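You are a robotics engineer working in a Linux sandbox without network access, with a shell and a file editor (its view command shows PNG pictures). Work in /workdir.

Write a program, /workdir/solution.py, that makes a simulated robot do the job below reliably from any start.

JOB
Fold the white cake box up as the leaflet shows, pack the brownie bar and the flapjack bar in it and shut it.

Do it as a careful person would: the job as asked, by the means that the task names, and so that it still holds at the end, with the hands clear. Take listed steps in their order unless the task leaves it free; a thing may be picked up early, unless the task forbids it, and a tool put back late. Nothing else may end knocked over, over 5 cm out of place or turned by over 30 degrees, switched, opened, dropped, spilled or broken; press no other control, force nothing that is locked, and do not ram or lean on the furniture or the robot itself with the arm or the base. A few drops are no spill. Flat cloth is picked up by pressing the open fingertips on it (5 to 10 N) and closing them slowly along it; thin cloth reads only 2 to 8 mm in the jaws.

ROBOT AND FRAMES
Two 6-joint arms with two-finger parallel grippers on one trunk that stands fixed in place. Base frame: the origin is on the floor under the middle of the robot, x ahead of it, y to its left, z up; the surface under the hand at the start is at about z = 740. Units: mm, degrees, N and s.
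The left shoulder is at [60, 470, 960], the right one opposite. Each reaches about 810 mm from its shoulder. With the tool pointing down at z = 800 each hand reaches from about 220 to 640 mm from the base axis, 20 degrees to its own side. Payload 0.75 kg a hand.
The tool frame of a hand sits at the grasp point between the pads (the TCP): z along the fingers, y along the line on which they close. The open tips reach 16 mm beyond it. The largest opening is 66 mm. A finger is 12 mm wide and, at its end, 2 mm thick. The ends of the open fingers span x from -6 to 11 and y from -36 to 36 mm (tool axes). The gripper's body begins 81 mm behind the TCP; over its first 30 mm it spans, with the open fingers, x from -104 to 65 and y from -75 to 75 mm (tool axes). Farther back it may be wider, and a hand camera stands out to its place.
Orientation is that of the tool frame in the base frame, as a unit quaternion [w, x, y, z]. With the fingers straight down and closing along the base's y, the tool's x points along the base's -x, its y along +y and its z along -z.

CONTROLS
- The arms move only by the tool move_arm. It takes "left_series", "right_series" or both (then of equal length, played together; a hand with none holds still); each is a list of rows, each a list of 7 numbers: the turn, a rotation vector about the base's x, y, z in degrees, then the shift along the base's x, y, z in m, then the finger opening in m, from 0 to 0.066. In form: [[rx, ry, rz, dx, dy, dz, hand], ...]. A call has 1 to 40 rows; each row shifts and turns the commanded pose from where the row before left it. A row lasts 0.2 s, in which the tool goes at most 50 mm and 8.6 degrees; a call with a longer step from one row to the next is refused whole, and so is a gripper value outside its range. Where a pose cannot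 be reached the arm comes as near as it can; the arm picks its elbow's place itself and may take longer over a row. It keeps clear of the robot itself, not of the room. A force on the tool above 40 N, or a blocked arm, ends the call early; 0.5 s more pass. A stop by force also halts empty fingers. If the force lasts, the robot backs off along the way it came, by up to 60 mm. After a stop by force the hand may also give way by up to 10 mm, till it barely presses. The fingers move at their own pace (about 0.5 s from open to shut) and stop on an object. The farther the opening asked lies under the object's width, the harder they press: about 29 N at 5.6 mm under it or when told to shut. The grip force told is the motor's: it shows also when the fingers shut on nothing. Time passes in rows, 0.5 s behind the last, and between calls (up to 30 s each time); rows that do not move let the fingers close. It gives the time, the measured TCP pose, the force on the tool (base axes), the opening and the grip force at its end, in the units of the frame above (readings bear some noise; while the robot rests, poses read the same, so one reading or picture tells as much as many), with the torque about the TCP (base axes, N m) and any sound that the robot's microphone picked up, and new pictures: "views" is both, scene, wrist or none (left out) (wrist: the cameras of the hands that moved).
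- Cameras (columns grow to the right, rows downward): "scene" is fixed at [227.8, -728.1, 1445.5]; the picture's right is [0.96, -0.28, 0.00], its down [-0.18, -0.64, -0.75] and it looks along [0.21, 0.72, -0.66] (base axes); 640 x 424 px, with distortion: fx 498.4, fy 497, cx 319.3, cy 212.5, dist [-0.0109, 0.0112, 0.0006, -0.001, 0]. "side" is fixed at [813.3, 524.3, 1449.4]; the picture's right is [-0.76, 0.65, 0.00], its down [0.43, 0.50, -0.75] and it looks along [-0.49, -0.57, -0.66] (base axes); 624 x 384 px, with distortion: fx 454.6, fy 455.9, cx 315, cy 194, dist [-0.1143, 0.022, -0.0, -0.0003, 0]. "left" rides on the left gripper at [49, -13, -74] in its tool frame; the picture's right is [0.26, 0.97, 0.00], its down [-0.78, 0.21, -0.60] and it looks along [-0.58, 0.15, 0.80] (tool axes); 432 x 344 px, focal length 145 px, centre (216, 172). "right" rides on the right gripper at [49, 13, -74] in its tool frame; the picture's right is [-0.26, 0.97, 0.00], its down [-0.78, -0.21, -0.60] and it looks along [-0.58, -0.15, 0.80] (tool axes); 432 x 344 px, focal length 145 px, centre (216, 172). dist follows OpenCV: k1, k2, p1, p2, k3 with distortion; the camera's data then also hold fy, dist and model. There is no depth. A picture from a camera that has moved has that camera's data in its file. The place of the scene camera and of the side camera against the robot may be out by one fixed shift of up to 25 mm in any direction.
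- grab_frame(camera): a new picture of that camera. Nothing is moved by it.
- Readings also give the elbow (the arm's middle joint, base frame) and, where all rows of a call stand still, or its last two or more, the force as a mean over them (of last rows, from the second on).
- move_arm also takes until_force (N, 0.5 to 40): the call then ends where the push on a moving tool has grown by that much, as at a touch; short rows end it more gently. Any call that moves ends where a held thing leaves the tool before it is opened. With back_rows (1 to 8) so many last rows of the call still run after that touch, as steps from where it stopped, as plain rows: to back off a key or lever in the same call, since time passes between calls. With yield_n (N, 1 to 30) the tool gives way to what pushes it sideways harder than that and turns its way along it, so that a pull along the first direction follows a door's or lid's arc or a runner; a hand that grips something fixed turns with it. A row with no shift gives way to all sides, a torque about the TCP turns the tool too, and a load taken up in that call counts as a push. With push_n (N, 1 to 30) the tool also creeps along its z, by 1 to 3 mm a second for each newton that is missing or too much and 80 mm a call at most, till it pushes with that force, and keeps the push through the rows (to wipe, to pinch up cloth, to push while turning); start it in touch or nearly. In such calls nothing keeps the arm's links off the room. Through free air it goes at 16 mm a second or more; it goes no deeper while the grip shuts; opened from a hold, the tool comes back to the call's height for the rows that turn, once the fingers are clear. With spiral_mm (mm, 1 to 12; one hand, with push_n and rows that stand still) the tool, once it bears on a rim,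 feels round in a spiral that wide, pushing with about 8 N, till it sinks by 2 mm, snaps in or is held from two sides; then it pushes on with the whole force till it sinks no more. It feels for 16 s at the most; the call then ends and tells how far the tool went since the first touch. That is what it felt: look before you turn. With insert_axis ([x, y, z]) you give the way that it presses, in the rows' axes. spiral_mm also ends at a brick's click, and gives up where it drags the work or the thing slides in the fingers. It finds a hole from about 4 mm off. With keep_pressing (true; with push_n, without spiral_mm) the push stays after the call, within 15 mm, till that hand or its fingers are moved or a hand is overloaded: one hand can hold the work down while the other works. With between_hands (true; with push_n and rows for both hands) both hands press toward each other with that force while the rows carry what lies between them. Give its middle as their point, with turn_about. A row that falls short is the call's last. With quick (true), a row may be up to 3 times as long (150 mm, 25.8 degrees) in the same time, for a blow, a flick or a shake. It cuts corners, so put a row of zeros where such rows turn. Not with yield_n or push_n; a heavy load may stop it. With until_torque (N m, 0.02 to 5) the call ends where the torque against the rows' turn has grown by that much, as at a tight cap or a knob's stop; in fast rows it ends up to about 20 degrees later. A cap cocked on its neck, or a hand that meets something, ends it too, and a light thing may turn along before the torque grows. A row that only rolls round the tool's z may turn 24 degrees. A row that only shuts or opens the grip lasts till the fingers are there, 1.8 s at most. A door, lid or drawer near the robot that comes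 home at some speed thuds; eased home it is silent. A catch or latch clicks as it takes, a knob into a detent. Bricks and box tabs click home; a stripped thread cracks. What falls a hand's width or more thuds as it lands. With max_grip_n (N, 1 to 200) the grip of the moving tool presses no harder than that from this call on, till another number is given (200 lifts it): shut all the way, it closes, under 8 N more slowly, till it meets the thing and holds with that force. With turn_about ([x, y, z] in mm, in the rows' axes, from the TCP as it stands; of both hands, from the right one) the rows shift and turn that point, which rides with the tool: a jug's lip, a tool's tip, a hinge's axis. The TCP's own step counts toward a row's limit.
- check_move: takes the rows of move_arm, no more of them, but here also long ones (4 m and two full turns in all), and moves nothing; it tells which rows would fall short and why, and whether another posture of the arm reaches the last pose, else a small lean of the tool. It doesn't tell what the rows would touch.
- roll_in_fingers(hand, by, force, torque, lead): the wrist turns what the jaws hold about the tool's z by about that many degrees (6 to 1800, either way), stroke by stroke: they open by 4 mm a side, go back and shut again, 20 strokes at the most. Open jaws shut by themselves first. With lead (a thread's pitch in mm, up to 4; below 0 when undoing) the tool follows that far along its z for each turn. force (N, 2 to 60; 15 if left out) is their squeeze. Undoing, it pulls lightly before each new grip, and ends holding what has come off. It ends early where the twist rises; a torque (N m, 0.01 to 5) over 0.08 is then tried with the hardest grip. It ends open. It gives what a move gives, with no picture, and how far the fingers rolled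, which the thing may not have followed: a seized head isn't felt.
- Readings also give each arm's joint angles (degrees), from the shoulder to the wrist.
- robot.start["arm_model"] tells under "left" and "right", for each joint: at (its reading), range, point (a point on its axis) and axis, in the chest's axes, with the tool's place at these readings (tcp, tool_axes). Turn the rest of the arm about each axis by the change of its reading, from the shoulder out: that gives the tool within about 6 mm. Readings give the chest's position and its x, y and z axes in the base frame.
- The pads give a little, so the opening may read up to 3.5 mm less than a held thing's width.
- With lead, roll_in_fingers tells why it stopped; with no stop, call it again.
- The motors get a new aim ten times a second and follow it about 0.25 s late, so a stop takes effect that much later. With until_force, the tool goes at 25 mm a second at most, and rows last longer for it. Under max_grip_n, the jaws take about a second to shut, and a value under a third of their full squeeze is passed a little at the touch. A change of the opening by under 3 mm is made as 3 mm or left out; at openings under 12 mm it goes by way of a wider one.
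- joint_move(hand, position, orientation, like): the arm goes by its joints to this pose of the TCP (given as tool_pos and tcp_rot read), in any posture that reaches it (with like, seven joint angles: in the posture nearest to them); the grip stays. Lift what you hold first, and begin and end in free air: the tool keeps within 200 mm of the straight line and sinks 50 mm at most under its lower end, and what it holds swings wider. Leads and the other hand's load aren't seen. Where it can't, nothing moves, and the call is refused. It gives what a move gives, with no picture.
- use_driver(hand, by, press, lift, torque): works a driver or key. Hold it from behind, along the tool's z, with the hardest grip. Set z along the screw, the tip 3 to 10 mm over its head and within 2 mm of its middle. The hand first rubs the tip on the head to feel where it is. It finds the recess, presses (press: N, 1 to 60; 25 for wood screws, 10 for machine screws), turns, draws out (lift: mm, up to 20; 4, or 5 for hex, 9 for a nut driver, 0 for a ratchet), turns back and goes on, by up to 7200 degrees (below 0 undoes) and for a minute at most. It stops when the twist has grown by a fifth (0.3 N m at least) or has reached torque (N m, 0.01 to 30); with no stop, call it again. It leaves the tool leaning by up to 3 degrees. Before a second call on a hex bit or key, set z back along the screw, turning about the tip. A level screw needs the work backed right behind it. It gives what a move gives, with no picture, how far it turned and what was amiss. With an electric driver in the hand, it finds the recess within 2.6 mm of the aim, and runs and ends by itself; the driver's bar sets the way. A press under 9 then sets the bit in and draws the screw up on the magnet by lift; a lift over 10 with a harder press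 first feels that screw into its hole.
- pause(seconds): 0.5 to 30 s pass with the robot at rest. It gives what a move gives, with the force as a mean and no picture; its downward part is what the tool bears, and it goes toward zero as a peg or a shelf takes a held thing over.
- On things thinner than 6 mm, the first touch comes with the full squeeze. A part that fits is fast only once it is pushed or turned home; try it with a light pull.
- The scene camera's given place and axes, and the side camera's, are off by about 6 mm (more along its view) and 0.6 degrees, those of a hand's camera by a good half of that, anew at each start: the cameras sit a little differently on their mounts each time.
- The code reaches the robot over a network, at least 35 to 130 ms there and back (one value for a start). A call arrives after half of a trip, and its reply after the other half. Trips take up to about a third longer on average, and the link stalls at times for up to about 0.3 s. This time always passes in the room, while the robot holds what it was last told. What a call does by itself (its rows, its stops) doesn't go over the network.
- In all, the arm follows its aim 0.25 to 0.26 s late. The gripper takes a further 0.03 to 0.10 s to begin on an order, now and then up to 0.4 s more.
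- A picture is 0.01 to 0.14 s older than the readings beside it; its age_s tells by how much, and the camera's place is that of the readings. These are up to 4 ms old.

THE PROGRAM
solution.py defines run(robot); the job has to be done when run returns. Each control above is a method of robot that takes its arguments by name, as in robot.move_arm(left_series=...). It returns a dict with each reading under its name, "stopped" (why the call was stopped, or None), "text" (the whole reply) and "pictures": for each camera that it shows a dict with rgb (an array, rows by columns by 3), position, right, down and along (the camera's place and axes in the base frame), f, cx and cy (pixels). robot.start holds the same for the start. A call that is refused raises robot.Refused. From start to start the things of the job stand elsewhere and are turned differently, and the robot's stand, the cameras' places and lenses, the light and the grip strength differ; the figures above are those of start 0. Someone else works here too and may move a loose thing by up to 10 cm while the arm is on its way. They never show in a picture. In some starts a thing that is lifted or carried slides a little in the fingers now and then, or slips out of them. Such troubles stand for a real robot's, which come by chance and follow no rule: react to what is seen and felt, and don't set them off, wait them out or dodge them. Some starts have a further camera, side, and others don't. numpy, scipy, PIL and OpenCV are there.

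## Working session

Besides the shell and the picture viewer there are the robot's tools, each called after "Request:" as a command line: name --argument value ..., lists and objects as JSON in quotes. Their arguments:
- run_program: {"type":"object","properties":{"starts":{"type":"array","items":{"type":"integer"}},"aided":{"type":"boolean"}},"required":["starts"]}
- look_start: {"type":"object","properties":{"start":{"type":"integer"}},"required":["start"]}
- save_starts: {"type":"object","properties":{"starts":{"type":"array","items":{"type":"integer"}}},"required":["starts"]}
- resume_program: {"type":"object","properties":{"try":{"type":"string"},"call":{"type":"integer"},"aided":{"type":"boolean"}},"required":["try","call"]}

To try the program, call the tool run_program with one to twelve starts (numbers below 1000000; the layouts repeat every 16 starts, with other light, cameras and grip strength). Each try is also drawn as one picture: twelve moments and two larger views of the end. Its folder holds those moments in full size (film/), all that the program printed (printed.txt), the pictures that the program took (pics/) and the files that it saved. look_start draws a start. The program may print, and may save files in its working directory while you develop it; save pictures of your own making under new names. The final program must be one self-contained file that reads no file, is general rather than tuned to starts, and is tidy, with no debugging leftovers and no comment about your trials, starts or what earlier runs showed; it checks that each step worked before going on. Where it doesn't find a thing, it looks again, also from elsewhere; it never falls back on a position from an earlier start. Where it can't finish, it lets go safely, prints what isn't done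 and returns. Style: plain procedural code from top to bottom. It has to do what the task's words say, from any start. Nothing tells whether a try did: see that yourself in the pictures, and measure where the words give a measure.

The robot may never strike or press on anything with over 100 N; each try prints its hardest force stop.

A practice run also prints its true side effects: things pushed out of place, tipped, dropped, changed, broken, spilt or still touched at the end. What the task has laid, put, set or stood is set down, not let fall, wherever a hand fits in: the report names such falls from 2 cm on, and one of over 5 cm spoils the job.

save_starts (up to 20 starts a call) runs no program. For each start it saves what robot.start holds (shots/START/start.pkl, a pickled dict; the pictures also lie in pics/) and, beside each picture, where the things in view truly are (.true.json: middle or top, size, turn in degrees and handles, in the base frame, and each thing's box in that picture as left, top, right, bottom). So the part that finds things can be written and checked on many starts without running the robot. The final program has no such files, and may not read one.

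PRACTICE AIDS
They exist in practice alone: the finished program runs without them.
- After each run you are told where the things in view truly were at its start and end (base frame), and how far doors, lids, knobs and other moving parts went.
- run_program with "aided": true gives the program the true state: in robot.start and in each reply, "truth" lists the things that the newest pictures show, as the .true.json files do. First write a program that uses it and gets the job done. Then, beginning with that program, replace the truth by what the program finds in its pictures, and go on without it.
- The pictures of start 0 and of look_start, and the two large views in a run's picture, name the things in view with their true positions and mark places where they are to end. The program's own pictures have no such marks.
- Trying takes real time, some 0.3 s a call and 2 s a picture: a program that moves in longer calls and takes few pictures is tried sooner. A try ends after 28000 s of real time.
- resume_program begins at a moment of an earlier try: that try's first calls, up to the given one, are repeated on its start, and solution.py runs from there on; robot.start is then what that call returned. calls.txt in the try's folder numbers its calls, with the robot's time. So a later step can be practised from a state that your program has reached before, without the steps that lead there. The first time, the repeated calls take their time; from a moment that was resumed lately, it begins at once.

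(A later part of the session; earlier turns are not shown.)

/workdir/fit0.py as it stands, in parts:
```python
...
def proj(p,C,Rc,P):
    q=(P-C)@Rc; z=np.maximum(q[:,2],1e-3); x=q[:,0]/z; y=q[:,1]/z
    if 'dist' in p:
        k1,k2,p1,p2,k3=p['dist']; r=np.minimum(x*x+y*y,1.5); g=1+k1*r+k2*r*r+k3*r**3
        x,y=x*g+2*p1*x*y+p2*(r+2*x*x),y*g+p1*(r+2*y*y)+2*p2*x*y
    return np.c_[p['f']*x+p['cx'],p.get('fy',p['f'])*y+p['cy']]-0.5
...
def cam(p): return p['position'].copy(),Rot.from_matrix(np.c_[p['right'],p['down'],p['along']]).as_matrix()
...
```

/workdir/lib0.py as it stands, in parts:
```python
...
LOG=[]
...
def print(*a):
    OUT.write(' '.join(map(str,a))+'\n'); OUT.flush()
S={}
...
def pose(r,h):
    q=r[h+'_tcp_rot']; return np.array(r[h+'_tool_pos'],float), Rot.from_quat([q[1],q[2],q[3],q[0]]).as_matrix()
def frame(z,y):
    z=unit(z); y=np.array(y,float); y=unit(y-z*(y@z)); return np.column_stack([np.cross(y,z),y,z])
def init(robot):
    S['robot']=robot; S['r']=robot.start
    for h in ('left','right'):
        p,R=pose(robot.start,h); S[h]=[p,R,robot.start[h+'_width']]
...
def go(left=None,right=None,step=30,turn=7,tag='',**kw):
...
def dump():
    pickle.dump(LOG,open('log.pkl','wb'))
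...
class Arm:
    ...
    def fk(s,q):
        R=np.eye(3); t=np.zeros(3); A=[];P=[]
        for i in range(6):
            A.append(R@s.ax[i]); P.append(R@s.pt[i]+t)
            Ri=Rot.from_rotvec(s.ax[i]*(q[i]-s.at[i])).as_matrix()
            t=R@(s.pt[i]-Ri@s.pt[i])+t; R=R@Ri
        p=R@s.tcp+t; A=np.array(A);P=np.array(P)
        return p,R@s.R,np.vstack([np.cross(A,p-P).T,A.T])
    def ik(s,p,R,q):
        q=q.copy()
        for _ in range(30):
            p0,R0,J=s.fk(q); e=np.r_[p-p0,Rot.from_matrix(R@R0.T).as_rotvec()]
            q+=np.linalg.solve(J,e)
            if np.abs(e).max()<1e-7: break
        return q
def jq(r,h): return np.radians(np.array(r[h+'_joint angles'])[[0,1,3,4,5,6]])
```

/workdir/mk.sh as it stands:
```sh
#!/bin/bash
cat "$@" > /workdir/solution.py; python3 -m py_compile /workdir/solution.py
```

View /workdir/v/a.png

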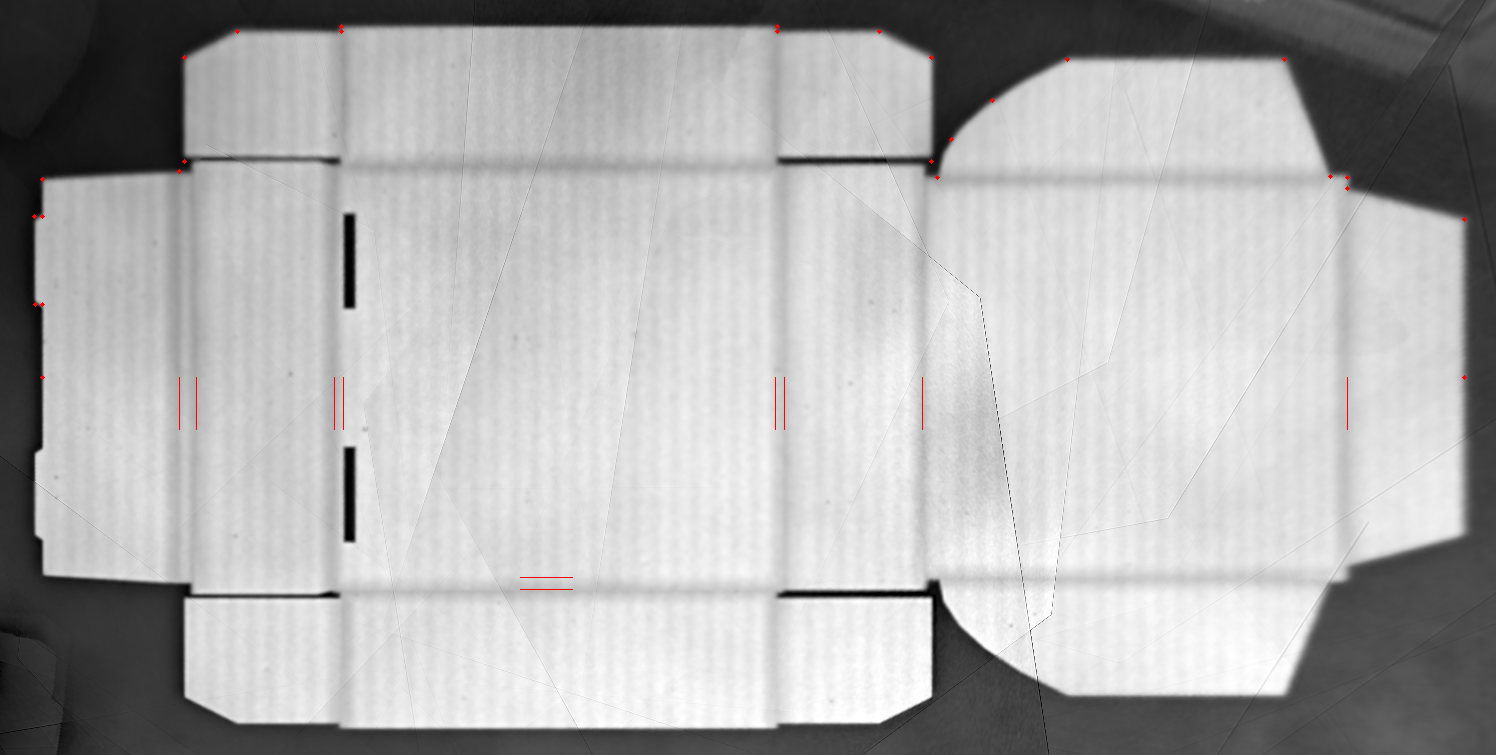

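```bash
cd /workdir; cat > cal.py <<'E'
from fit0 import *
res=[f for f in pickle.load(open('fits.pkl','rb')) if f['rms']<.25 and len(f['m'])>70]
def grav(A,q):
    # gravity torque shapes at the joints from a rough mass layout
    p,R,J=A.fk(q); ax=J[3:].T; out=np.zeros(6)
    Rm=np.eye(3); t=np.zeros(3); P=[]
    for i in range(6):
        P.append(Rm@A.pt[i]+t); Ri=Rot.from_rotvec(A.ax[i]*(q[i]-A.at[i])).as_matrix(); t=Rm@(A.pt[i]-Ri@A.pt[i])+t; Rm=Rm@Ri
    ms=[(1,.8,.3*P[1]+.7*P[2]),(2,.32,.5*P[2]+.5*P[3]),(3,.41,.3*P[3]+.7*P[4]),(4,.12,.5*(P[4]+P[5])),(5,.6,p+R@[-20,0,-105])]
    for k,m,c in ms:
        for j in range(k+1): out[j]+=ax[j]@np.cross(c-P[j],[0,0,-9.81*m])/1000
    return out
def model(A,f,x):
    q=f['q']; dq=np.radians(x[:6]+x[6:12]*f['g']+x[12:18]*f['sg']+x[30:36]*np.tanh(f['g']/.05))
    p,R,_=A.fk(q+dq); D=Rot.from_rotvec(np.radians(x[24:27])).as_matrix(); o=A.pt[1]
    p=o+D@(p-o)+x[27:30]; R=D@R
    return p+R@(f['co']+x[18:21]),R@Rot.from_rotvec(np.radians(x[21:24])).as_matrix()@f['cr']
if __name__=='__main__':
  for s in (10,15):
    st=pickle.load(open(f'shots/{s}/start.pkl','rb'))
    for h in ('right','left'):
        A=Arm(st,h); F=[f for f in res if f['s']==s and f['h']==h]
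        for f in F:
            p,R=pose(f['r'],h); C,Rc=cam(f['p']); f['co']=R.T@(C-p); f['cr']=R.T@Rc; f['q']=A.ik(p,R,jq(f['r'],h)); f['g']=grav(A,f['q']); f['sg']=np.sign(f['q']-f['prev'])
        print(s,h,len(F),'co',np.mean([f['co'] for f in F],0),np.std([f['co'] for f in F],0))
        for name,idx in (('off+cam',[*range(6),*range(18,24)]),('+base',[*range(6),*range(18,30)]),('off+cam+grav',[*range(6),7,8,9,10,*range(18,24)]),('+grav+base',[*range(6),7,8,9,10,11,*range(18,30)]),('+back',[*range(6),7,8,9,10,11,*range(12,30)]),('+gsign',[*range(6),7,8,9,10,11,*range(12,30),33,34,35])):
            def fun(y):
                x=np.zeros(36); x[idx]=y; o=[]
                for f in F:
                    C,Rc=model(A,f,x); o.append(np.r_[(C+Rc[:,2]*100)-(f['cam'][0]+f['cam'][1][:,2]*100),np.degrees(Rot.from_matrix(Rc@f['cam'][1].T).as_rotvec())*3])
                return np.r_[np.ravel(o),y*.1]
            r=least_squares(fun,np.zeros(len(idx)),loss='soft_l1'); e=r.fun[:6*len(F)].reshape(-1,6); x=np.zeros(36); x[idx]=r.x
            print('  ',name,'rms',e[:,:3].std(0),e[:,3:].std(0)/3)
            if name in('+grav+base','+gsign'): print('      off',x[:6],'grav',x[6:12],'back',x[12:18],'\n      cam',x[18:24],'base',x[24:30],x[33:])
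E
python3 cal.py
```

```text
10 right 25 co [ 48.36  12.85 -73.17] [0.44 0.51 0.25]
   off+cam rms [0.41 1.36 0.98] [0.11 0.15 0.24]
   +base rms [0.3  0.27 0.24] [0.08 0.09 0.12]
   off+cam+grav rms [0.41 1.15 0.58] [0.21 0.1  0.17]
   +grav+base rms [0.29 0.25 0.21] [0.07 0.08 0.12]
      off [-0.22 -0.37 -0.49  1.12 -1.2   2.62] grav [0.   0.01 0.03 0.29 0.23 0.65] back [0. 0. 0. 0. 0. 0.] 
      cam [ 1.39  4.91  0.45 -0.17  0.38 -0.68] base [ 0.07  0.44 -0.22 -7.32  0.13  0.49] [0. 0. 0.]
   +back rms [0.29 0.23 0.22] [0.07 0.08 0.08]
   +gsign rms [0.28 0.23 0.21] [0.07 0.09 0.08]
      off [-0.22 -0.34 -0.53  1.12 -1.18  2.72] grav [ 0.    0.01  0.04 -0.03  0.04  0.24] back [-0.01 -0.   -0.   -0.05 -0.   -0.09] 
      cam [ 1.44  4.85  0.35 -0.16  0.39 -0.76] base [ 0.09  0.42 -0.22 -7.39  0.09  0.3 ] [ 0.04  0.03 -0.04]
10 left 23 co [ 48.57 -13.04 -74.62] [0.57 0.23 0.2 ]
   off+cam rms [0.29 0.4  0.32] [0.09 0.13 0.1 ]
   +base rms [0.26 0.32 0.2 ] [0.07 0.07 0.08]
   off+cam+grav rms [0.29 0.39 0.3 ] [0.1  0.09 0.09]
   +grav+base rms [0.26 0.3  0.2 ] [0.05 0.06 0.09]
      off [ 0.4   0.17 -0.09 -2.42 -0.63  0.51] grav [ 0.    0.01 -0.02  0.41  0.21 -0.86] back [0. 0. 0. 0. 0. 0.] 
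      cam [ 1.63 -1.77  0.13 -0.34 -0.15 -0.06] base [ 0.25 -0.06 -0.4  -2.02 -0.06  0.95] [0. 0. 0.]
   +back rms [0.26 0.27 0.2 ] [0.05 0.04 0.06]
   +gsign rms [0.24 0.27 0.2 ] [0.05 0.04 0.05]
      off [ 0.39  0.09  0.04 -2.44 -0.62  0.52] grav [ 0.    0.01 -0.05  0.23  0.2   0.79] back [ 0.01 -0.01 -0.03 -0.01 -0.02 -0.08] 
      cam [ 1.66 -1.76  0.18 -0.34 -0.15 -0.03] base [ 0.23 -0.05 -0.39 -2.06 -0.26  0.73] [ 0.06  0.01 -0.04]
15 right 22 co [ 48.36  12.51 -73.28] [0.49 0.29 0.24]
   off+cam rms [0.76 0.7  0.54] [0.18 0.2  0.41]
   +base rms [0.71 0.75 0.51] [0.17 0.2  0.39]
   off+cam+grav rms [0.68 0.69 0.51] [0.2  0.17 0.4 ]
   +grav+base rms [0.64 0.76 0.49] [0.16 0.17 0.39]
      off [-0.15  0.22 -0.03  1.58 -1.34  2.29] grav [ 0.   -0.02  0.15  0.83  0.4  -5.63] back [0. 0. 0. 0. 0. 0.] 
      cam [-5.47 -0.42  7.02  0.56  0.15  0.03] base [ 0.33 -0.36 -0.15 -2.48  0.16  1.39] [0. 0. 0.]
   +back rms [0.65 0.62 0.43] [0.16 0.15 0.21]
   +gsign rms [0.64 0.59 0.44] [0.17 0.14 0.21]
      off [-0.11 -0.01 -0.17  1.61 -1.41  2.17] grav [ 0.   -0.01  0.18 -0.15  0.81 -2.  ] back [-0.07 -0.04 -0.03 -0.06 -0.04 -0.34] 
      cam [-5.4  -0.42  6.44  0.55  0.19  0.18] base [ 0.04 -0.19 -0.11 -2.44 -0.15  1.88] [ 0.08 -0.14 -0.05]
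15 left 23 co [ 48.61 -13.01 -74.63] [0.3  0.31 0.18]
   off+cam rms [0.81 0.9  0.48] [0.17 0.26 0.24]
   +base rms [0.78 0.61 0.52] [0.18 0.21 0.26]
   off+cam+grav rms [0.8  0.84 0.5 ] [0.15 0.22 0.25]
   +grav+base rms [0.74 0.54 0.53] [0.14 0.19 0.26]
      off [ 0.46  0.34 -0.22 -2.88 -2.37  0.  ] grav [ 0.   -0.06  0.25  0.36  0.62  0.08] back [0. 0. 0. 0. 0. 0.] 
      cam [ 0.07 -0.57 -1.03  0.1  -0.3  -1.73] base [ 0.    0.24 -0.46 -3.89 -0.65  2.65] [0. 0. 0.]
   +back rms [0.62 0.42 0.44] [0.12 0.19 0.16]
   +gsign rms [0.63 0.4  0.44] [0.12 0.17 0.16]
      off [ 0.48  0.09 -0.13 -2.92 -2.25  0.13] grav [ 0.   -0.02  0.2   0.21  0.37 -0.5 ] back [-0.06 -0.05 -0.04 -0.11 -0.07 -0.25] 
      cam [ 0.09 -0.47 -1.37  0.1  -0.34 -1.67] base [-0.06  0.18 -0.48 -3.67 -0.66  1.3 ] [0.07 0.08 0.07]
```

```bash
cd /workdir; cat > trk.py <<'E'
from cal import *
for s in (10,15):
    st=pickle.load(open(f'shots/{s}/start.pkl','rb')); LOG=pickle.load(open(f'runs/004_start{s}/log.pkl','rb'))
    for h in ('right','left'):
        A=Arm(st,h); E=[];V=[];G=[];T=[]
        for k,(tag,r,cmd) in enumerate(LOG):
            if tag=='pose' and h in r['pictures']:
                q=A.ik(*pose(r,h),jq(r,h)); qc=A.ik(*cmd[h][:2],q); p0,R0,_=LOG[k-1][2][h]; p1,R1,_=cmd[h]
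                qb=A.ik(p1+.05*(p0-p1),Rot.from_rotvec(.05*Rot.from_matrix(R0@R1.T).as_rotvec()).as_matrix()@R1,q)
                J=A.fk(q)[2]; T.append(J[:3].T@r[h+'_wrist_force']/1000+J[3:].T@r[h+'_ft_torque'])
                E.append(np.degrees(qc-q)); V.append(np.degrees(qc-qb)); G.append(grav(A,q))
        E,V,G,T=map(np.array,(E,V,G,T)); print(s,h)
        for j in range(6):
            M=np.c_[np.ones(len(E)),np.tanh(V[:,j]/.05),G[:,j]]; c=np.linalg.lstsq(M,E[:,j],rcond=None)[0]
            c2=np.linalg.lstsq(M,T[:,j],rcond=None)[0]
            print('  j',j+1,'err sd',E[:,j].std().round(2),'fit',c,'res',(E[:,j]-M@c).std().round(2),'| tau',c2,(T[:,j]-M@c2).std().round(2),'corr',np.corrcoef(E[:,j],T[:,j])[0,1].round(2))
E
python3 trk.py
```

```text
10 right
  j 1 err sd 0.45 fit [-0.17  0.22  0.  ] res 0.4 | tau [-0.26 -0.09  0.  ] 1.01 corr 0.05
  j 2 err sd 1.23 fit [ 0.8   1.24 -0.12] res 0.42 | tau [-0.9   0.12  0.22] 1.39 corr 0.11
  j 3 err sd 0.92 fit [ 3.44  0.65 -1.3 ] res 0.39 | tau [-7.53 -3.62  2.65] 2.09 corr -0.71
  j 4 err sd 1.6 fit [0.45 0.86 0.85] res 1.41 | tau [-0.04  0.   -0.41] 0.4 corr 0.16
  j 5 err sd 0.89 fit [-0.1   0.21  2.06] res 0.82 | tau [0.02 1.87 2.48] 2.59 corr 0.37
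  j 6 err sd 1.55 fit [-0.58 -0.12 -9.22] res 1.53 | tau [-0.01 -0.02 -0.32] 0.04 corr 0.12
10 left
  j 1 err sd 0.32 fit [0.06 0.   0.  ] res 0.32 | tau [ 0.47 -0.39  0.  ] 1.24 corr 0.0
  j 2 err sd 1.24 fit [ 0.43  1.19 -0.07] res 0.51 | tau [ 2.81  0.62 -0.24] 0.93 corr 0.45
  j 3 err sd 1.12 fit [ 2.62  0.64 -1.27] res 0.85 | tau [ 0.92 -4.65 -0.22] 0.97 corr -0.61
  j 4 err sd 1.42 fit [0.21 0.3  2.19] res 1.36 | tau [-0.04 -0.    0.68] 0.28 corr 0.05
  j 5 err sd 0.82 fit [ 0.44  0.13 -0.74] res 0.8 | tau [ 1.31  1.32 -4.82] 2.96 corr 0.1
  j 6 err sd 1.2 fit [ 0.14 -0.71 -7.12] res 0.92 | tau [-0.   -0.03  0.07] 0.04 corr 0.21
15 right
  j 1 err sd 0.47 fit [-0.17  0.06  0.  ] res 0.47 | tau [ 0.05 -0.18  0.  ] 0.98 corr 0.11
  j 2 err sd 1.08 fit [ 1.29  0.97 -0.25] res 0.63 | tau [0.53 0.76 0.02] 1.06 corr 0.41
  j 3 err sd 0.9 fit [-1.44  0.54  0.42] res 0.74 | tau [-1.09 -4.48  0.53] 1.61 corr -0.59
  j 4 err sd 1.53 fit [0.3  0.6  1.69] res 1.41 | tau [-0.03  0.07  0.56] 0.35 corr -0.07
  j 5 err sd 1.03 fit [-0.19  0.1  -2.05] res 0.97 | tau [0.34 1.35 2.19] 2.88 corr 0.09
  j 6 err sd 1.35 fit [ -0.22  -0.44 -11.2 ] res 1.26 | tau [-0.02 -0.02  0.13] 0.05 corr 0.34
15 left
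  j 1 err sd 0.31 fit [0.06 0.12 0.  ] res 0.28 | tau [-0.12 -0.39  0.  ] 1.26 corr -0.07
  j 2 err sd 1.25 fit [-1.78  0.99  0.18] res 0.75 | tau [ 3.69  0.32 -0.34] 0.99 corr 0.16
  j 3 err sd 1.1 fit [-1.17  0.58  0.18] res 0.97 | tau [ 3.22 -3.77 -0.88] 1.36 corr -0.54
  j 4 err sd 1.34 fit [-0.07  0.33  0.11] res 1.31 | tau [ 0.07 -0.05  0.35] 0.31 corr -0.06
  j 5 err sd 0.89 fit [-0.29  0.22  0.75] res 0.87 | tau [-0.28  2.03  2.8 ] 2.14 corr 0.27
  j 6 err sd 1.09 fit [-0.07 -0.33 -4.37] res 1.04 | tau [-0.03 -0.    0.14] 0.05 corr -0.07
```

```bash
cd /workdir; cat > trk2.py <<'E'
from cal import *
np.set_printoptions(precision=1)
s=10;h='right'
st=pickle.load(open(f'shots/{s}/start.pkl','rb')); LOG=pickle.load(open(f'runs/004_start{s}/log.pkl','rb')); A=Arm(st,h)
for k,(tag,r,cmd) in enumerate(LOG[:20]):
    if tag=='pose' and h in r['pictures']:
        p,R=pose(r,h); q=A.ik(p,R,jq(r,h)); qc=A.ik(*cmd[h][:2],q); p0,R0,_=LOG[k-1][2][h]; p1,R1,_=cmd[h]
        qb=A.ik(p1+.05*(p0-p1),Rot.from_rotvec(.05*Rot.from_matrix(R0@R1.T).as_rotvec()).as_matrix()@R1,q)
        print('dp',p-p1,'dR',np.degrees(Rot.from_matrix(R@R1.T).as_rotvec()),'dq',np.degrees(q-qc),'v',np.degrees(qc-qb)*2,'q5',np.degrees(q[4]).round())
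E
python3 trk2.py
```

```text
dp [-1.3 -3.1  7.3] dR [0.9 0.7 0.3] dq [-1.1 -1.4  0.4 -2.3  1.9  2. ] v [  1.4   4.8  -0.7  20.9   0.8 -24.9] q5 21.0
dp [-2.2 -3.8  1. ] dR [0.9 0.7 0.3] dq [-0.5 -1.4  2.3  1.2 -1.4 -0.8] v [  0.6   6.  -11.9  -1.6   9.    1. ] q5 69.0
dp [-0.9 -1.3 -3.2] dR [-2.4  0.5 -0.4] dq [ 0.9  0.5 -1.  -7.   1.4  7.3] v [ 0.8 -3.9  6.3  3.3 -6.1 10.1] q5 23.0
dp [-2.2 -3.5  5. ] dR [-1.1 -0.4  0.7] dq [ 0.4 -0.8  0.6 -1.   0.8  0. ] v [ 0.1  5.8 -8.7 -0.2  8.2  1.4] q5 94.0
dp [-3.4 -1.4  2.8] dR [-0.6 -0.3 -1. ] dq [ 0.3 -1.4  1.7 -0.4 -1.1  1. ] v [ -1.3   3.1  -4.3   4.4   4.  -10.8] q5 74.0
dp [-1.3  0.8 -6.5] dR [-0.8  0.4  0.5] dq [ 0.3  0.9  0.1 -0.3 -0.2 -0. ] v [ 1.6 -0.2  1.7 -6.8  3.2  7.9] q5 60.0
dp [-5.1 -1.4  4.7] dR [-0.  -1.2 -0.1] dq [ 0.5 -1.9  2.1 -0.6 -1.3  0.6] v [-1.3  2.6 -3.   3.3  3.6 -3.3] q5 77.0
dp [-6.2 -1.9  2.5] dR [-0.3  0.1 -0.5] dq [ 0.2 -1.5  2.1  0.2 -0.9  0.2] v [-0.4  2.  -0.9  3.7  0.6 -5.9] q5 64.0
dp [ -4.6   1.2 -10.1] dR [-0.3  2.9  0.2] dq [ 0.1  1.9 -0.6  0.3  1.4  0.8] v [-0.9 -1.   1.2  0.4  0.1 -8.8] q5 64.0
dp [-3.4 -3.5  3.5] dR [0.7 0.2 0.3] dq [-0.2 -1.4  1.4  0.7 -0.6 -0.7] v [ 2.9  1.8 -3.4 -4.7  5.5  9.8] q5 51.0
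dp [-3.1  1.   4.1] dR [-1.5 -0.9  0.5] dq [ 0.8 -0.9  0.1 -2.1 -0.1  1.5] v [-1.3  0.5  1.9  5.9 -3.6  7. ] q5 63.0
dp [ -2.8  -2.5 -18.6] dR [-1.4  1.8 -0.3] dq [-0.2  1.7  0.6  0.9 -0.3  0.1] v [ 3.7 -3.1  5.  -5.6 -3.9 -9.6] q5 100.0
dp [ -4.9  -2.1 -14.8] dR [-2.5  0.7  0.7] dq [ 0.7  1.8 -0.1 -1.2  0.5  0.6] v [-1.1 -2.1  4.3  0.9 -4.4  9.2] q5 70.0
dp [-1.9 -2.8  0.7] dR [-0.3  1.5 -0.7] dq [-0.4  0.  -0.   1.2  1.  -0.1] v [  1.5  -0.    0.4  -1.8  -1.6 -13.8] q5 89.0
dp [ -4.4   1.5 -12.8] dR [-1.4  0.6  0.3] dq [ 0.8  1.3  0.3 -0.7 -0.6  0.6] v [-2.  -3.4  4.6  2.  -4.2  9.6] q5 72.0
dp [-2.3 -0.5  4.6] dR [-0.5 -0.3 -0.4] dq [ 0.5 -0.9  0.4 -1.9 -0.3  2.4] v [ 1.2  0.9  0.3  3.1 -4.2 -2.4] q5 31.0
dp [-5.5  1.1 -7.5] dR [-0.7  2.9  0.7] dq [ 0.3  1.9 -1.  -0.7  1.8  1.3] v [ -1.6  -0.8   0.8  -3.8   0.5 -14.9] q5 59.0
dp [-3.  -2.6  1.5] dR [ 0.4  0.1 -0.1] dq [-0.1 -0.9  1.3  0.7 -0.3 -0.6] v [ 1.8  1.5 -4.7 -3.6  1.7 15.1] q5 52.0
dp [-0.7 -3.1  0.7] dR [-0.9 -0.5  0.6] dq [ 0.2 -0.5  0.9 -0.9  0.1 -0.2] v [ 0.6  5.2 -8.6  0.2  8.3  7.5] q5 93.0
```

```bash
cd /workdir; cat > tips.py <<'E'
from cal import *
idx=[*range(6),7,8,9,10,*range(12,30)]
CAL={}; tiles=[]
for s in (10,15):
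    st=pickle.load(open(f'shots/{s}/start.pkl','rb')); LOG=pickle.load(open(f'runs/004_start{s}/log.pkl','rb'))
    for h in ('right','left'):
        A=Arm(st,h); F=[f for f in res if f['s']==s and f['h']==h]
        for f in F:
            p,R=pose(f['r'],h); C,Rc=cam(f['p']); f['co']=R.T@(C-p); f['cr']=R.T@Rc; f['q']=A.ik(p,R,jq(f['r'],h)); f['g']=grav(A,f['q']); f['sg']=np.sign(f['q']-f['prev'])
        def fun(y):
            x=np.zeros(36); x[idx]=y; o=[]
            for f in F:
                C,Rc=model(A,f,x); o.append(np.r_[(C+Rc[:,2]*100)-(f['cam'][0]+f['cam'][1][:,2]*100),np.degrees(Rot.from_matrix(Rc@f['cam'][1].T).as_rotvec())*3])
            return np.r_[np.ravel(o),y*.1]
        r=least_squares(fun,np.zeros(len(idx)),loss='soft_l1'); x=np.zeros(36); x[idx]=r.x
        co=np.mean([f['co'] for f in F],0); cr=Rot.from_matrix([f['cr'] for f in F]).mean().as_matrix()
        print(s,h,co,cr.T.round(3).tolist(),np.degrees(Rot.from_matrix([f['cr']@cr.T for f in F]).as_rotvec()).std(0),F[0]['p']['f'])
        C=co+x[18:21]; Rc=Rot.from_rotvec(np.radians(x[21:24])).as_matrix()@cr; CAL[s,h]=(x,C,Rc)
        for w in (66,0):
            ims=[r['pictures'][h]['rgb'] for t,r,c in LOG if t=='pose' and h in r['pictures'] and c[h][2]==w]
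            im=np.max(ims,0)*.5+.5*np.median(ims,0); im=(255*(im/255)**.6).astype('u1'); K=4; x0,x1=(140,300) if w else (180,250)
            im=cv2.resize(im[125:205,x0:x1,::-1],None,fx=K,fy=K,interpolation=cv2.INTER_CUBIC)
            for sg in (1,-1):
                P=np.array([[-6,sg*w/2,16],[11,sg*w/2,16],[0,sg*w/2,16],[0,sg*w/2,0.]]); u=(proj(F[0]['p'],C,Rc,P)+.5-[x0,125])*K
                for a,c in zip(u,[(0,0,255),(255,0,0),(0,255,0),(0,255,255)]): cv2.circle(im,tuple(a.astype(int)),2,c,-1)
            tiles.append(im)
pickle.dump(CAL,open('CAL.pkl','wb'))
cv2.imwrite('v/a.png',np.vstack([np.hstack(tiles[:4]),np.hstack(tiles[4:])]))
E
python3 tips.py
```

```text
10 right [ 48.36  12.85 -73.17] [[-0.255, 0.967, 0.001], [-0.776, -0.204, -0.596], [-0.576, -0.153, 0.803]] [0.08 0.08 0.06] 144.8
10 left [ 48.57 -13.04 -74.62] [[0.258, 0.966, 0.001], [-0.775, 0.207, -0.596], [-0.576, 0.153, 0.803]] [0.05 0.06 0.05] 144.8
15 right [ 48.36  12.51 -73.28] [[-0.255, 0.967, -0.0], [-0.776, -0.205, -0.597], [-0.577, -0.152, 0.803]] [0.05 0.05 0.04] 144.8
15 left [ 48.61 -13.01 -74.63] [[0.257, 0.967, -0.0], [-0.775, 0.206, -0.597], [-0.577, 0.153, 0.802]] [0.06 0.05 0.05] 144.8
```

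View /workdir/v/a.png

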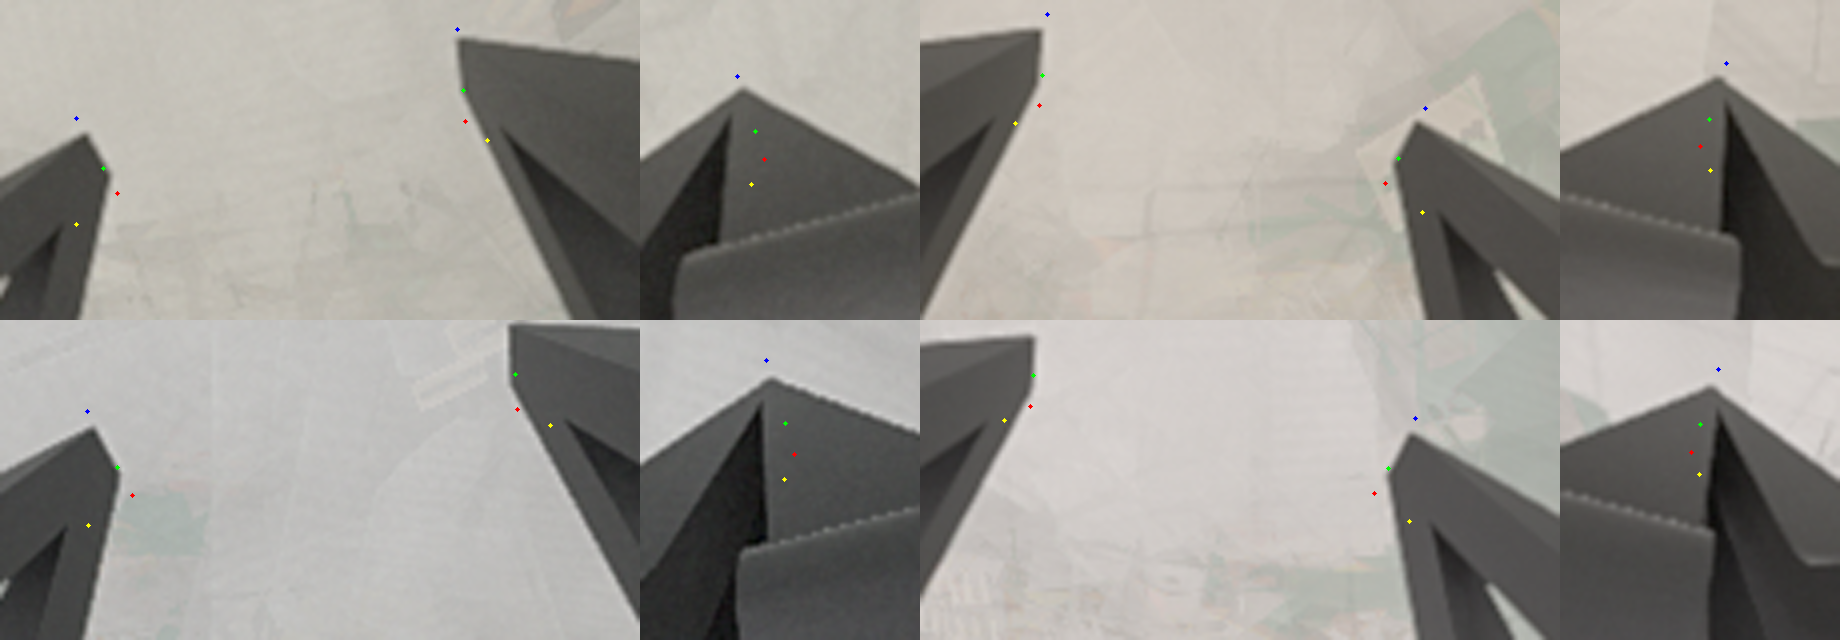

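```bash
cd /workdir; cat > exp/e4.py <<'E'
def run(robot):
    init(robot)
    RR=frame([0.1,0.1,-1],[1,0,0]); RL=frame([0.15,-0.3,-1],[-1,0,0])
    go(left=([400,130,870],RL,0),right=([380,-170,870],RR,0),tag='start')
    for i in range(2): go(left=(None,None,None),right=(None,None,None),tag='still')
    for ax in (2,0,1):
        for sg,n in ((1,7),(-1,9),(1,3),(-1,1)):
            for i in range(n):
                d=np.eye(3)[ax]*sg*6
                go(left=(S['left'][0]+d,None,None),right=(S['right'][0]+d,None,None),step=3,tag=f'{ax}{sg:+d}')
            go(left=(None,None,None),right=(None,None,None),tag='still')
    for ax in (2,0,1):
        for sg,n in ((1,3),(-1,6),(1,3)):
            for i in range(n):
                D=Rot.from_rotvec(np.eye(3)[ax]*sg*.1).as_matrix()
                go(left=(None,D@S['left'][1],None),right=(None,D@S['right'][1],None),turn=2,tag=f'r{ax}{sg:+d}')
            go(left=(None,None,None),right=(None,None,None),tag='still')
    dump()
E
./mk.sh lib0.py exp/e4.py
cat > plot.py <<'E'
import cv2,numpy as np
def plot(series,fn,w=1500,h=130):
    ims=[]
    for name,ys in series:
        im=np.full((h,w,3),255,'u1'); al=np.concatenate([np.ravel(y) for y in ys]); lo,hi=al.min(),al.max()+1e-9
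        f=lambda y:(h-8-(np.asarray(y)-lo)/(hi-lo)*(h-16))
        if lo<0<hi: cv2.line(im,(0,int(f(0))),(w,int(f(0))),(200,200,200))
        for y,c in zip(ys,[(255,0,0),(0,0,255),(0,150,0),(0,0,0),(200,0,200),(0,160,200)]):
            p=np.c_[np.linspace(5,w-5,len(y)),f(y)].astype('i4'); cv2.polylines(im,[p],False,c,1,cv2.LINE_AA)
            for a in p: cv2.circle(im,tuple(a),1,c,-1)
        cv2.putText(im,f'{name} [{lo:.1f},{hi:.1f}]',(5,14),0,.5,(0,0,0),1); cv2.line(im,(0,h-1),(w,h-1),(0,0,0)); ims.append(im)
    cv2.imwrite(fn,np.vstack(ims))
E
```

```text
(no output)
```

Request:
run_program --starts '[10]'

```text
start 10: the program ran to its end; ended at 124 s after 120 calls; force stops 0; side effects: none; picture: runs/005_start10/film.png
truly, at the start (base frame, mm): white cake box middle [425.0, -81.0, 741.0], turned 176.0 degrees; brownie bar middle [322.0, 174.0, 749.0], turned -9.0 degrees; white cake box inside top [425.0, -83.0, 743.0], turned 176.0 degrees; flapjack bar middle [457.0, 212.0, 749.0], turned -56.0 degrees; white cake box right side middle [317.0, -73.0, 741.0], turned to -0.0 degrees (shut 90.0, open 0.0); white cake box right back ear middle [309.0, -185.0, 741.0], turned to 0.0 degrees (shut 90.0, open 0.0); white cake box inner wall middle [439.0, 91.0, 741.0], turned to -0.0 degrees (shut 90.0, open 0.0); white cake box back wall middle [417.0, -194.0, 741.0], turned to -0.0 degrees (shut 90.0, open 0.0); white cake box right front ear middle [326.0, 39.0, 741.0], turned to -0.0 degrees (shut 90.0, open 0.0); white cake box wall top middle [436.0, 61.0, 741.0], turned to -0.0 degrees (shut 90.0, open 0.0); white cake box front wall middle [434.0, 32.0, 741.0], turned to -0.0 degrees (shut 90.0, open 0.0); white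 cake box right lid wing middle [311.0, -298.0, 741.0], turned to 0.0 degrees (shut 90.0, open 0.0); white cake box left side middle [533.0, -90.0, 741.0], turned to -0.0 degrees (shut 90.0, open 0.0); white cake box lid middle [408.0, -302.0, 741.0], turned to 0.0 degrees (shut 90.0, open 0.0); white cake box left back ear middle [524.0, -202.0, 741.0], turned to 0.0 degrees (shut 90.0, open 0.0); white cake box left front ear middle [542.0, 23.0, 741.0], turned to -0.0 degrees (shut 90.0, open 0.0)
truly, at the end (base frame, mm): white cake box middle [425.0, -81.0, 741.0], turned 176.0 degrees; brownie bar middle [322.0, 174.0, 749.0], turned -9.0 degrees; white cake box inside top [425.0, -83.0, 743.0], turned 176.0 degrees; flapjack bar middle [457.0, 212.0, 749.0], turned -56.0 degrees; white cake box inner wall middle [439.0, 91.0, 741.0], turned to -0.0 degrees (shut 90.0, open 0.0); white cake box back wall middle [417.0, -194.0, 741.0], turned to -0.0 degrees (shut 90.0, open 0.0); white cake box wall top middle [436.0, 61.0, 741.0], turned to -0.0 degrees (shut 90.0, open 0.0); white cake box right back ear middle [309.0, -185.0, 741.0], turned to 0.0 degrees (shut 90.0, open 0.0); white cake box front wall middle [434.0, 32.0, 741.0], turned to -0.0 degrees (shut 90.0, open 0.0); white cake box right front ear middle [326.0, 39.0, 741.0], turned to -0.0 degrees (shut 90.0, open 0.0); white cake box right side middle [317.0, -73.0, 741.0], turned to -0.0 degrees (shut 90.0, open 0.0); white cake box lid middle [408.0, -302.0, 741.0], turned to 0.0 degrees (shut 90.0, open 0.0); white cake box right lid wing middle [311.0, -298.0, 741.0], turned to 0.0 degrees (shut 90.0, open 0.0); white cake box left back ear middle [524.0, -202.0, 741.0], turned to 0.0 degrees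 (shut 90.0, open 0.0); white cake box left front ear middle [542.0, 23.0, 741.0], turned to -0.0 degrees (shut 90.0, open 0.0); white cake box left side middle [533.0, -90.0, 741.0], turned to -0.0 degrees (shut 90.0, open 0.0)
truly, parts that move: white cake box right side turns from 90 (shut) to 0 (open) degrees: -0 at the start, -0 to -0 on the way, -0 at the end; white cake box right back ear turns from 90 (shut) to 0 (open) degrees: 0 at the start, 0 to 0 on the way, 0 at the end; white cake box inner wall turns from 90 (shut) to 0 (open) degrees: -0 at the start, -0 to -0 on the way, -0 at the end; white cake box back wall turns from 90 (shut) to 0 (open) degrees: -0 at the start, -0 to -0 on the way, -0 at the end; white cake box right front ear turns from 90 (shut) to 0 (open) degrees: -0 at the start, -0 to -0 on the way, -0 at the end; white cake box wall top turns from 90 (shut) to 0 (open) degrees: -0 at the start, -0 to -0 on the way, -0 at the end; white cake box front wall turns from 90 (shut) to 0 (open) degrees: -0 at the start, -0 to -0 on the way, -0 at the end; white cake box right lid wing turns from 90 (shut) to 0 (open) degrees: 0 at the start, 0 to 0 on the way, 0 at the end
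```

```bash
cd /workdir; cat > trk3.py <<'E'
from kin import *; from plot import plot; import sys
st=pickle.load(open('shots/10/start.pkl','rb')); LOG=pickle.load(open('runs/005_start10/log.pkl','rb')); h=sys.argv[1]; A=Arm(st,h)
Q=[];C=[];E=[]
for tag,r,cmd in LOG:
    q=A.ik(*pose(r,h),jq(r,h)); Q.append(q); C.append(A.ik(*cmd[h][:2],q)); E.append(pose(r,h)[0]-cmd[h][0])
Q=np.degrees(Q);C=np.degrees(C);E=np.array(E)
plot([(f'J{j+1} cmd-q (blue), dcmd(red)',[C[:,j]-Q[:,j],np.clip(np.r_[0,np.diff(C[:,j])],-1.5,1.5)]) for j in range(6)]+[('pos err',list(E.T))],'v/a.png',h=125)
E
python3 trk3.py right
```

```text
(no output)
```

View /workdir/v/a.png

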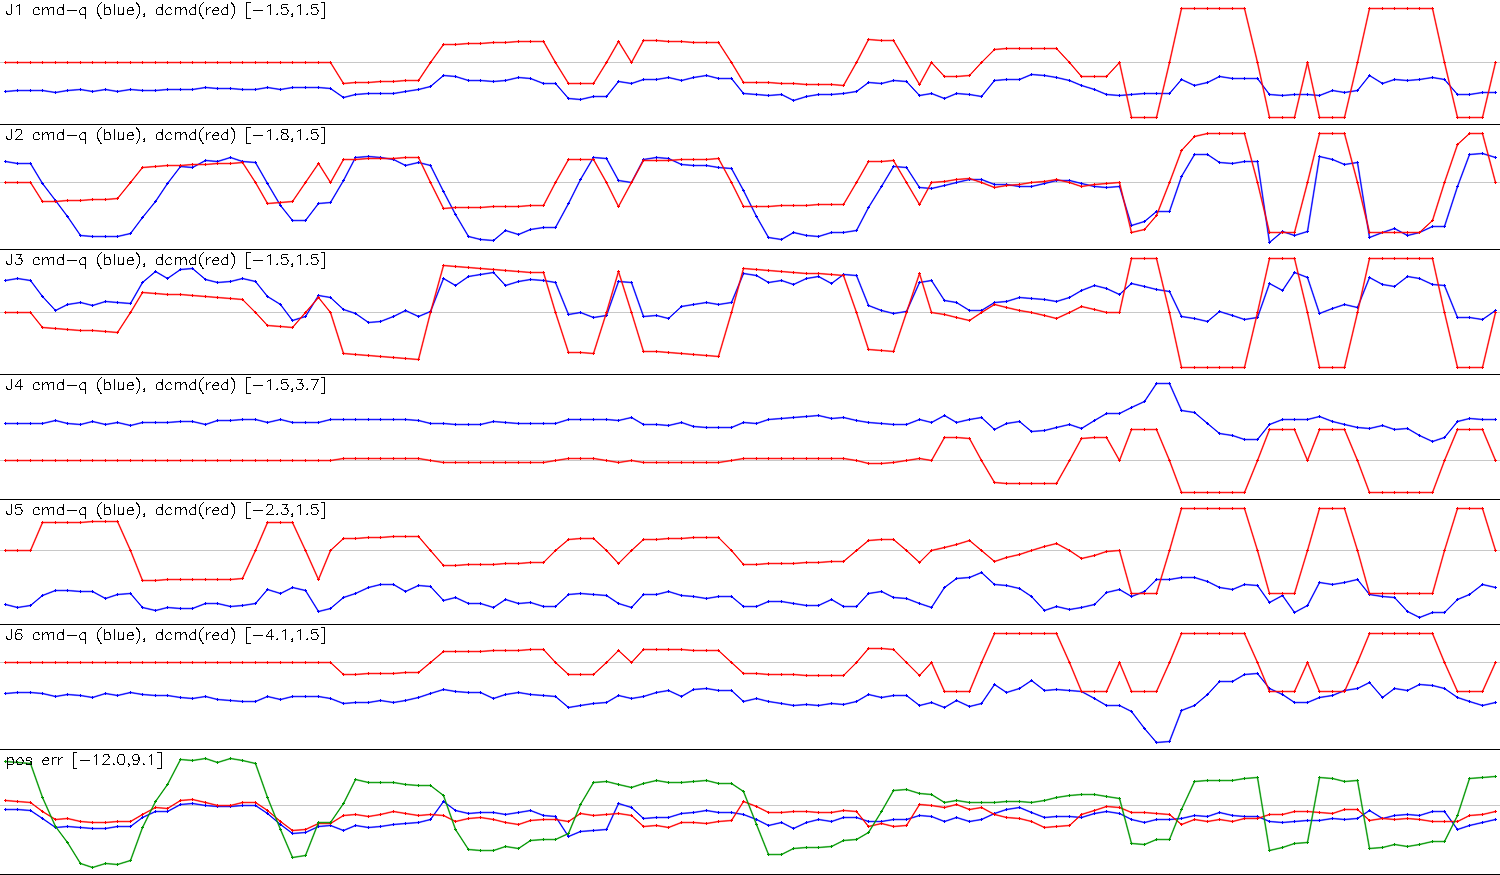

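```bash
cd /workdir; cat > trk4.py <<'E'
from cal import *
for s,run in ((10,'005'),(10,'004'),(15,'004')):
  st=pickle.load(open(f'shots/{s}/start.pkl','rb')); LOG=pickle.load(open(f'runs/{run}_start{s}/log.pkl','rb'))
  for h in ('right','left'):
    A=Arm(st,h); D=[]; prev=pose(st,h); qp=A.ik(*prev,jq(st,h)); path=[]
    for tag,r,cmd in LOG:
        p1,R1,_=cmd[h]; p0,R0=prev
        if np.allclose(p0,p1) and np.allclose(R0,R1): continue
        q=A.ik(*pose(r,h),jq(r,h)); rv=Rot.from_matrix(R1@R0.T).as_rotvec(); qs=[]; qq=q
        for t in np.linspace(1,0,12): qq=A.ik(p0+t*(p1-p0),Rot.from_rotvec(t*rv).as_matrix()@R0,qq); qs.append(qq)
        qs=np.degrees(qs[::-1]); J=A.fk(q)[2]; D.append((np.degrees(q),qs,np.linalg.inv(J),R1,grav(A,q),np.degrees(qp))); prev=(p1,R1); qp=q
    def fun(x):
        o=[]
        for q,qs,Ji,R1,g,qp in D:
            off=np.degrees(Ji@np.r_[x[:3],R1@np.radians(x[3:6])]); y=qp.copy()
            f=abs(x[6:12])+np.r_[0,x[18]*abs(g[1]),0,0,0,0]
            for c in qs+off+x[12:18]*g: y=np.clip(y,c-f,c+f)
            o.append(y-q)
        return np.r_[np.ravel(o),x*[.02,.02,.02,.02,.02,.02,0,0,0,0,0,0,.1,.1,.1,.3,.3,1,.1]]
    r=least_squares(fun,np.r_[np.zeros(6),.2,1,.5,.1,.3,.3,np.zeros(7)],loss='soft_l1',f_scale=.3); e=r.fun[:6*len(D)].reshape(-1,6)
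    R0=pose(st,h)[1]; print(s,run,h,'dp',r.x[:3],'dR',r.x[3:6],'(down:',np.degrees(Rot.from_matrix(R0.T@np.diag([-1,1,-1])).as_rotvec()),')\n    f',abs(r.x[6:12]),r.x[18].round(2),'g',r.x[12:18],'res',e.std(0))
E
python3 trk4.py
```

```text
10 005 right dp [ 0.02 -0.08  9.61] dR [-0.97 -1.03  0.03] (down: [-0.57 -0.46  0.  ] )
    f [0.21 0.67 0.46 0.2  0.23 0.26] 0.07 g [ 0.    0.21  0.07  0.47  0.09 -0.01] res [0.06 0.08 0.13 0.13 0.15 0.17]
10 005 left dp [-1.49  1.87  6.31] dR [ 0.49 -0.89  0.09] (down: [ 0.34 -0.46  0.  ] )
    f [0.16 0.37 0.54 0.16 0.27 0.17] 0.11 g [-0.    0.25 -0.07  0.33  0.05  0.02] res [0.08 0.08 0.13 0.21 0.17 0.26]
10 004 right dp [-1.84  0.32  9.53] dR [-0.98 -0.71 -0.08] (down: [-0.57 -0.46  0.  ] )
    f [0.25 0.68 0.58 0.19 0.32 0.38] 0.09 g [0.   0.24 0.06 1.04 0.44 0.03] res [0.13 0.27 0.28 0.25 0.26 0.31]
10 004 left dp [-0.8   1.77  6.6 ] dR [ 0.67 -0.89  0.1 ] (down: [ 0.34 -0.46  0.  ] )
    f [0.15 0.37 0.79 0.16 0.42 0.3 ] 0.13 g [-0.    0.17  0.2   0.51 -0.31 -0.  ] res [0.13 0.39 0.72 0.27 0.41 0.31]
15 004 right dp [1.43 2.69 8.64] dR [-1.13 -0.86  0.01] (down: [-0.69 -0.46  0.11] )
    f [0.13 0.66 0.64 0.29 0.24 0.27] 0.07 g [ 0.    0.16  0.17  0.6   0.69 -0.  ] res [0.12 0.19 0.22 0.27 0.22 0.3 ]
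15 004 left dp [-0.27  0.17  9.87] dR [ 0.82 -0.76 -0.09] (down: [ 0.46 -0.46  0.  ] )
    f [0.17 0.06 0.49 0.33 0.29 0.31] 0.16 g [ 0.    0.21  0.1   0.42 -0.52  0.01] res [0.12 0.37 0.55 0.26 0.36 0.3 ]
```

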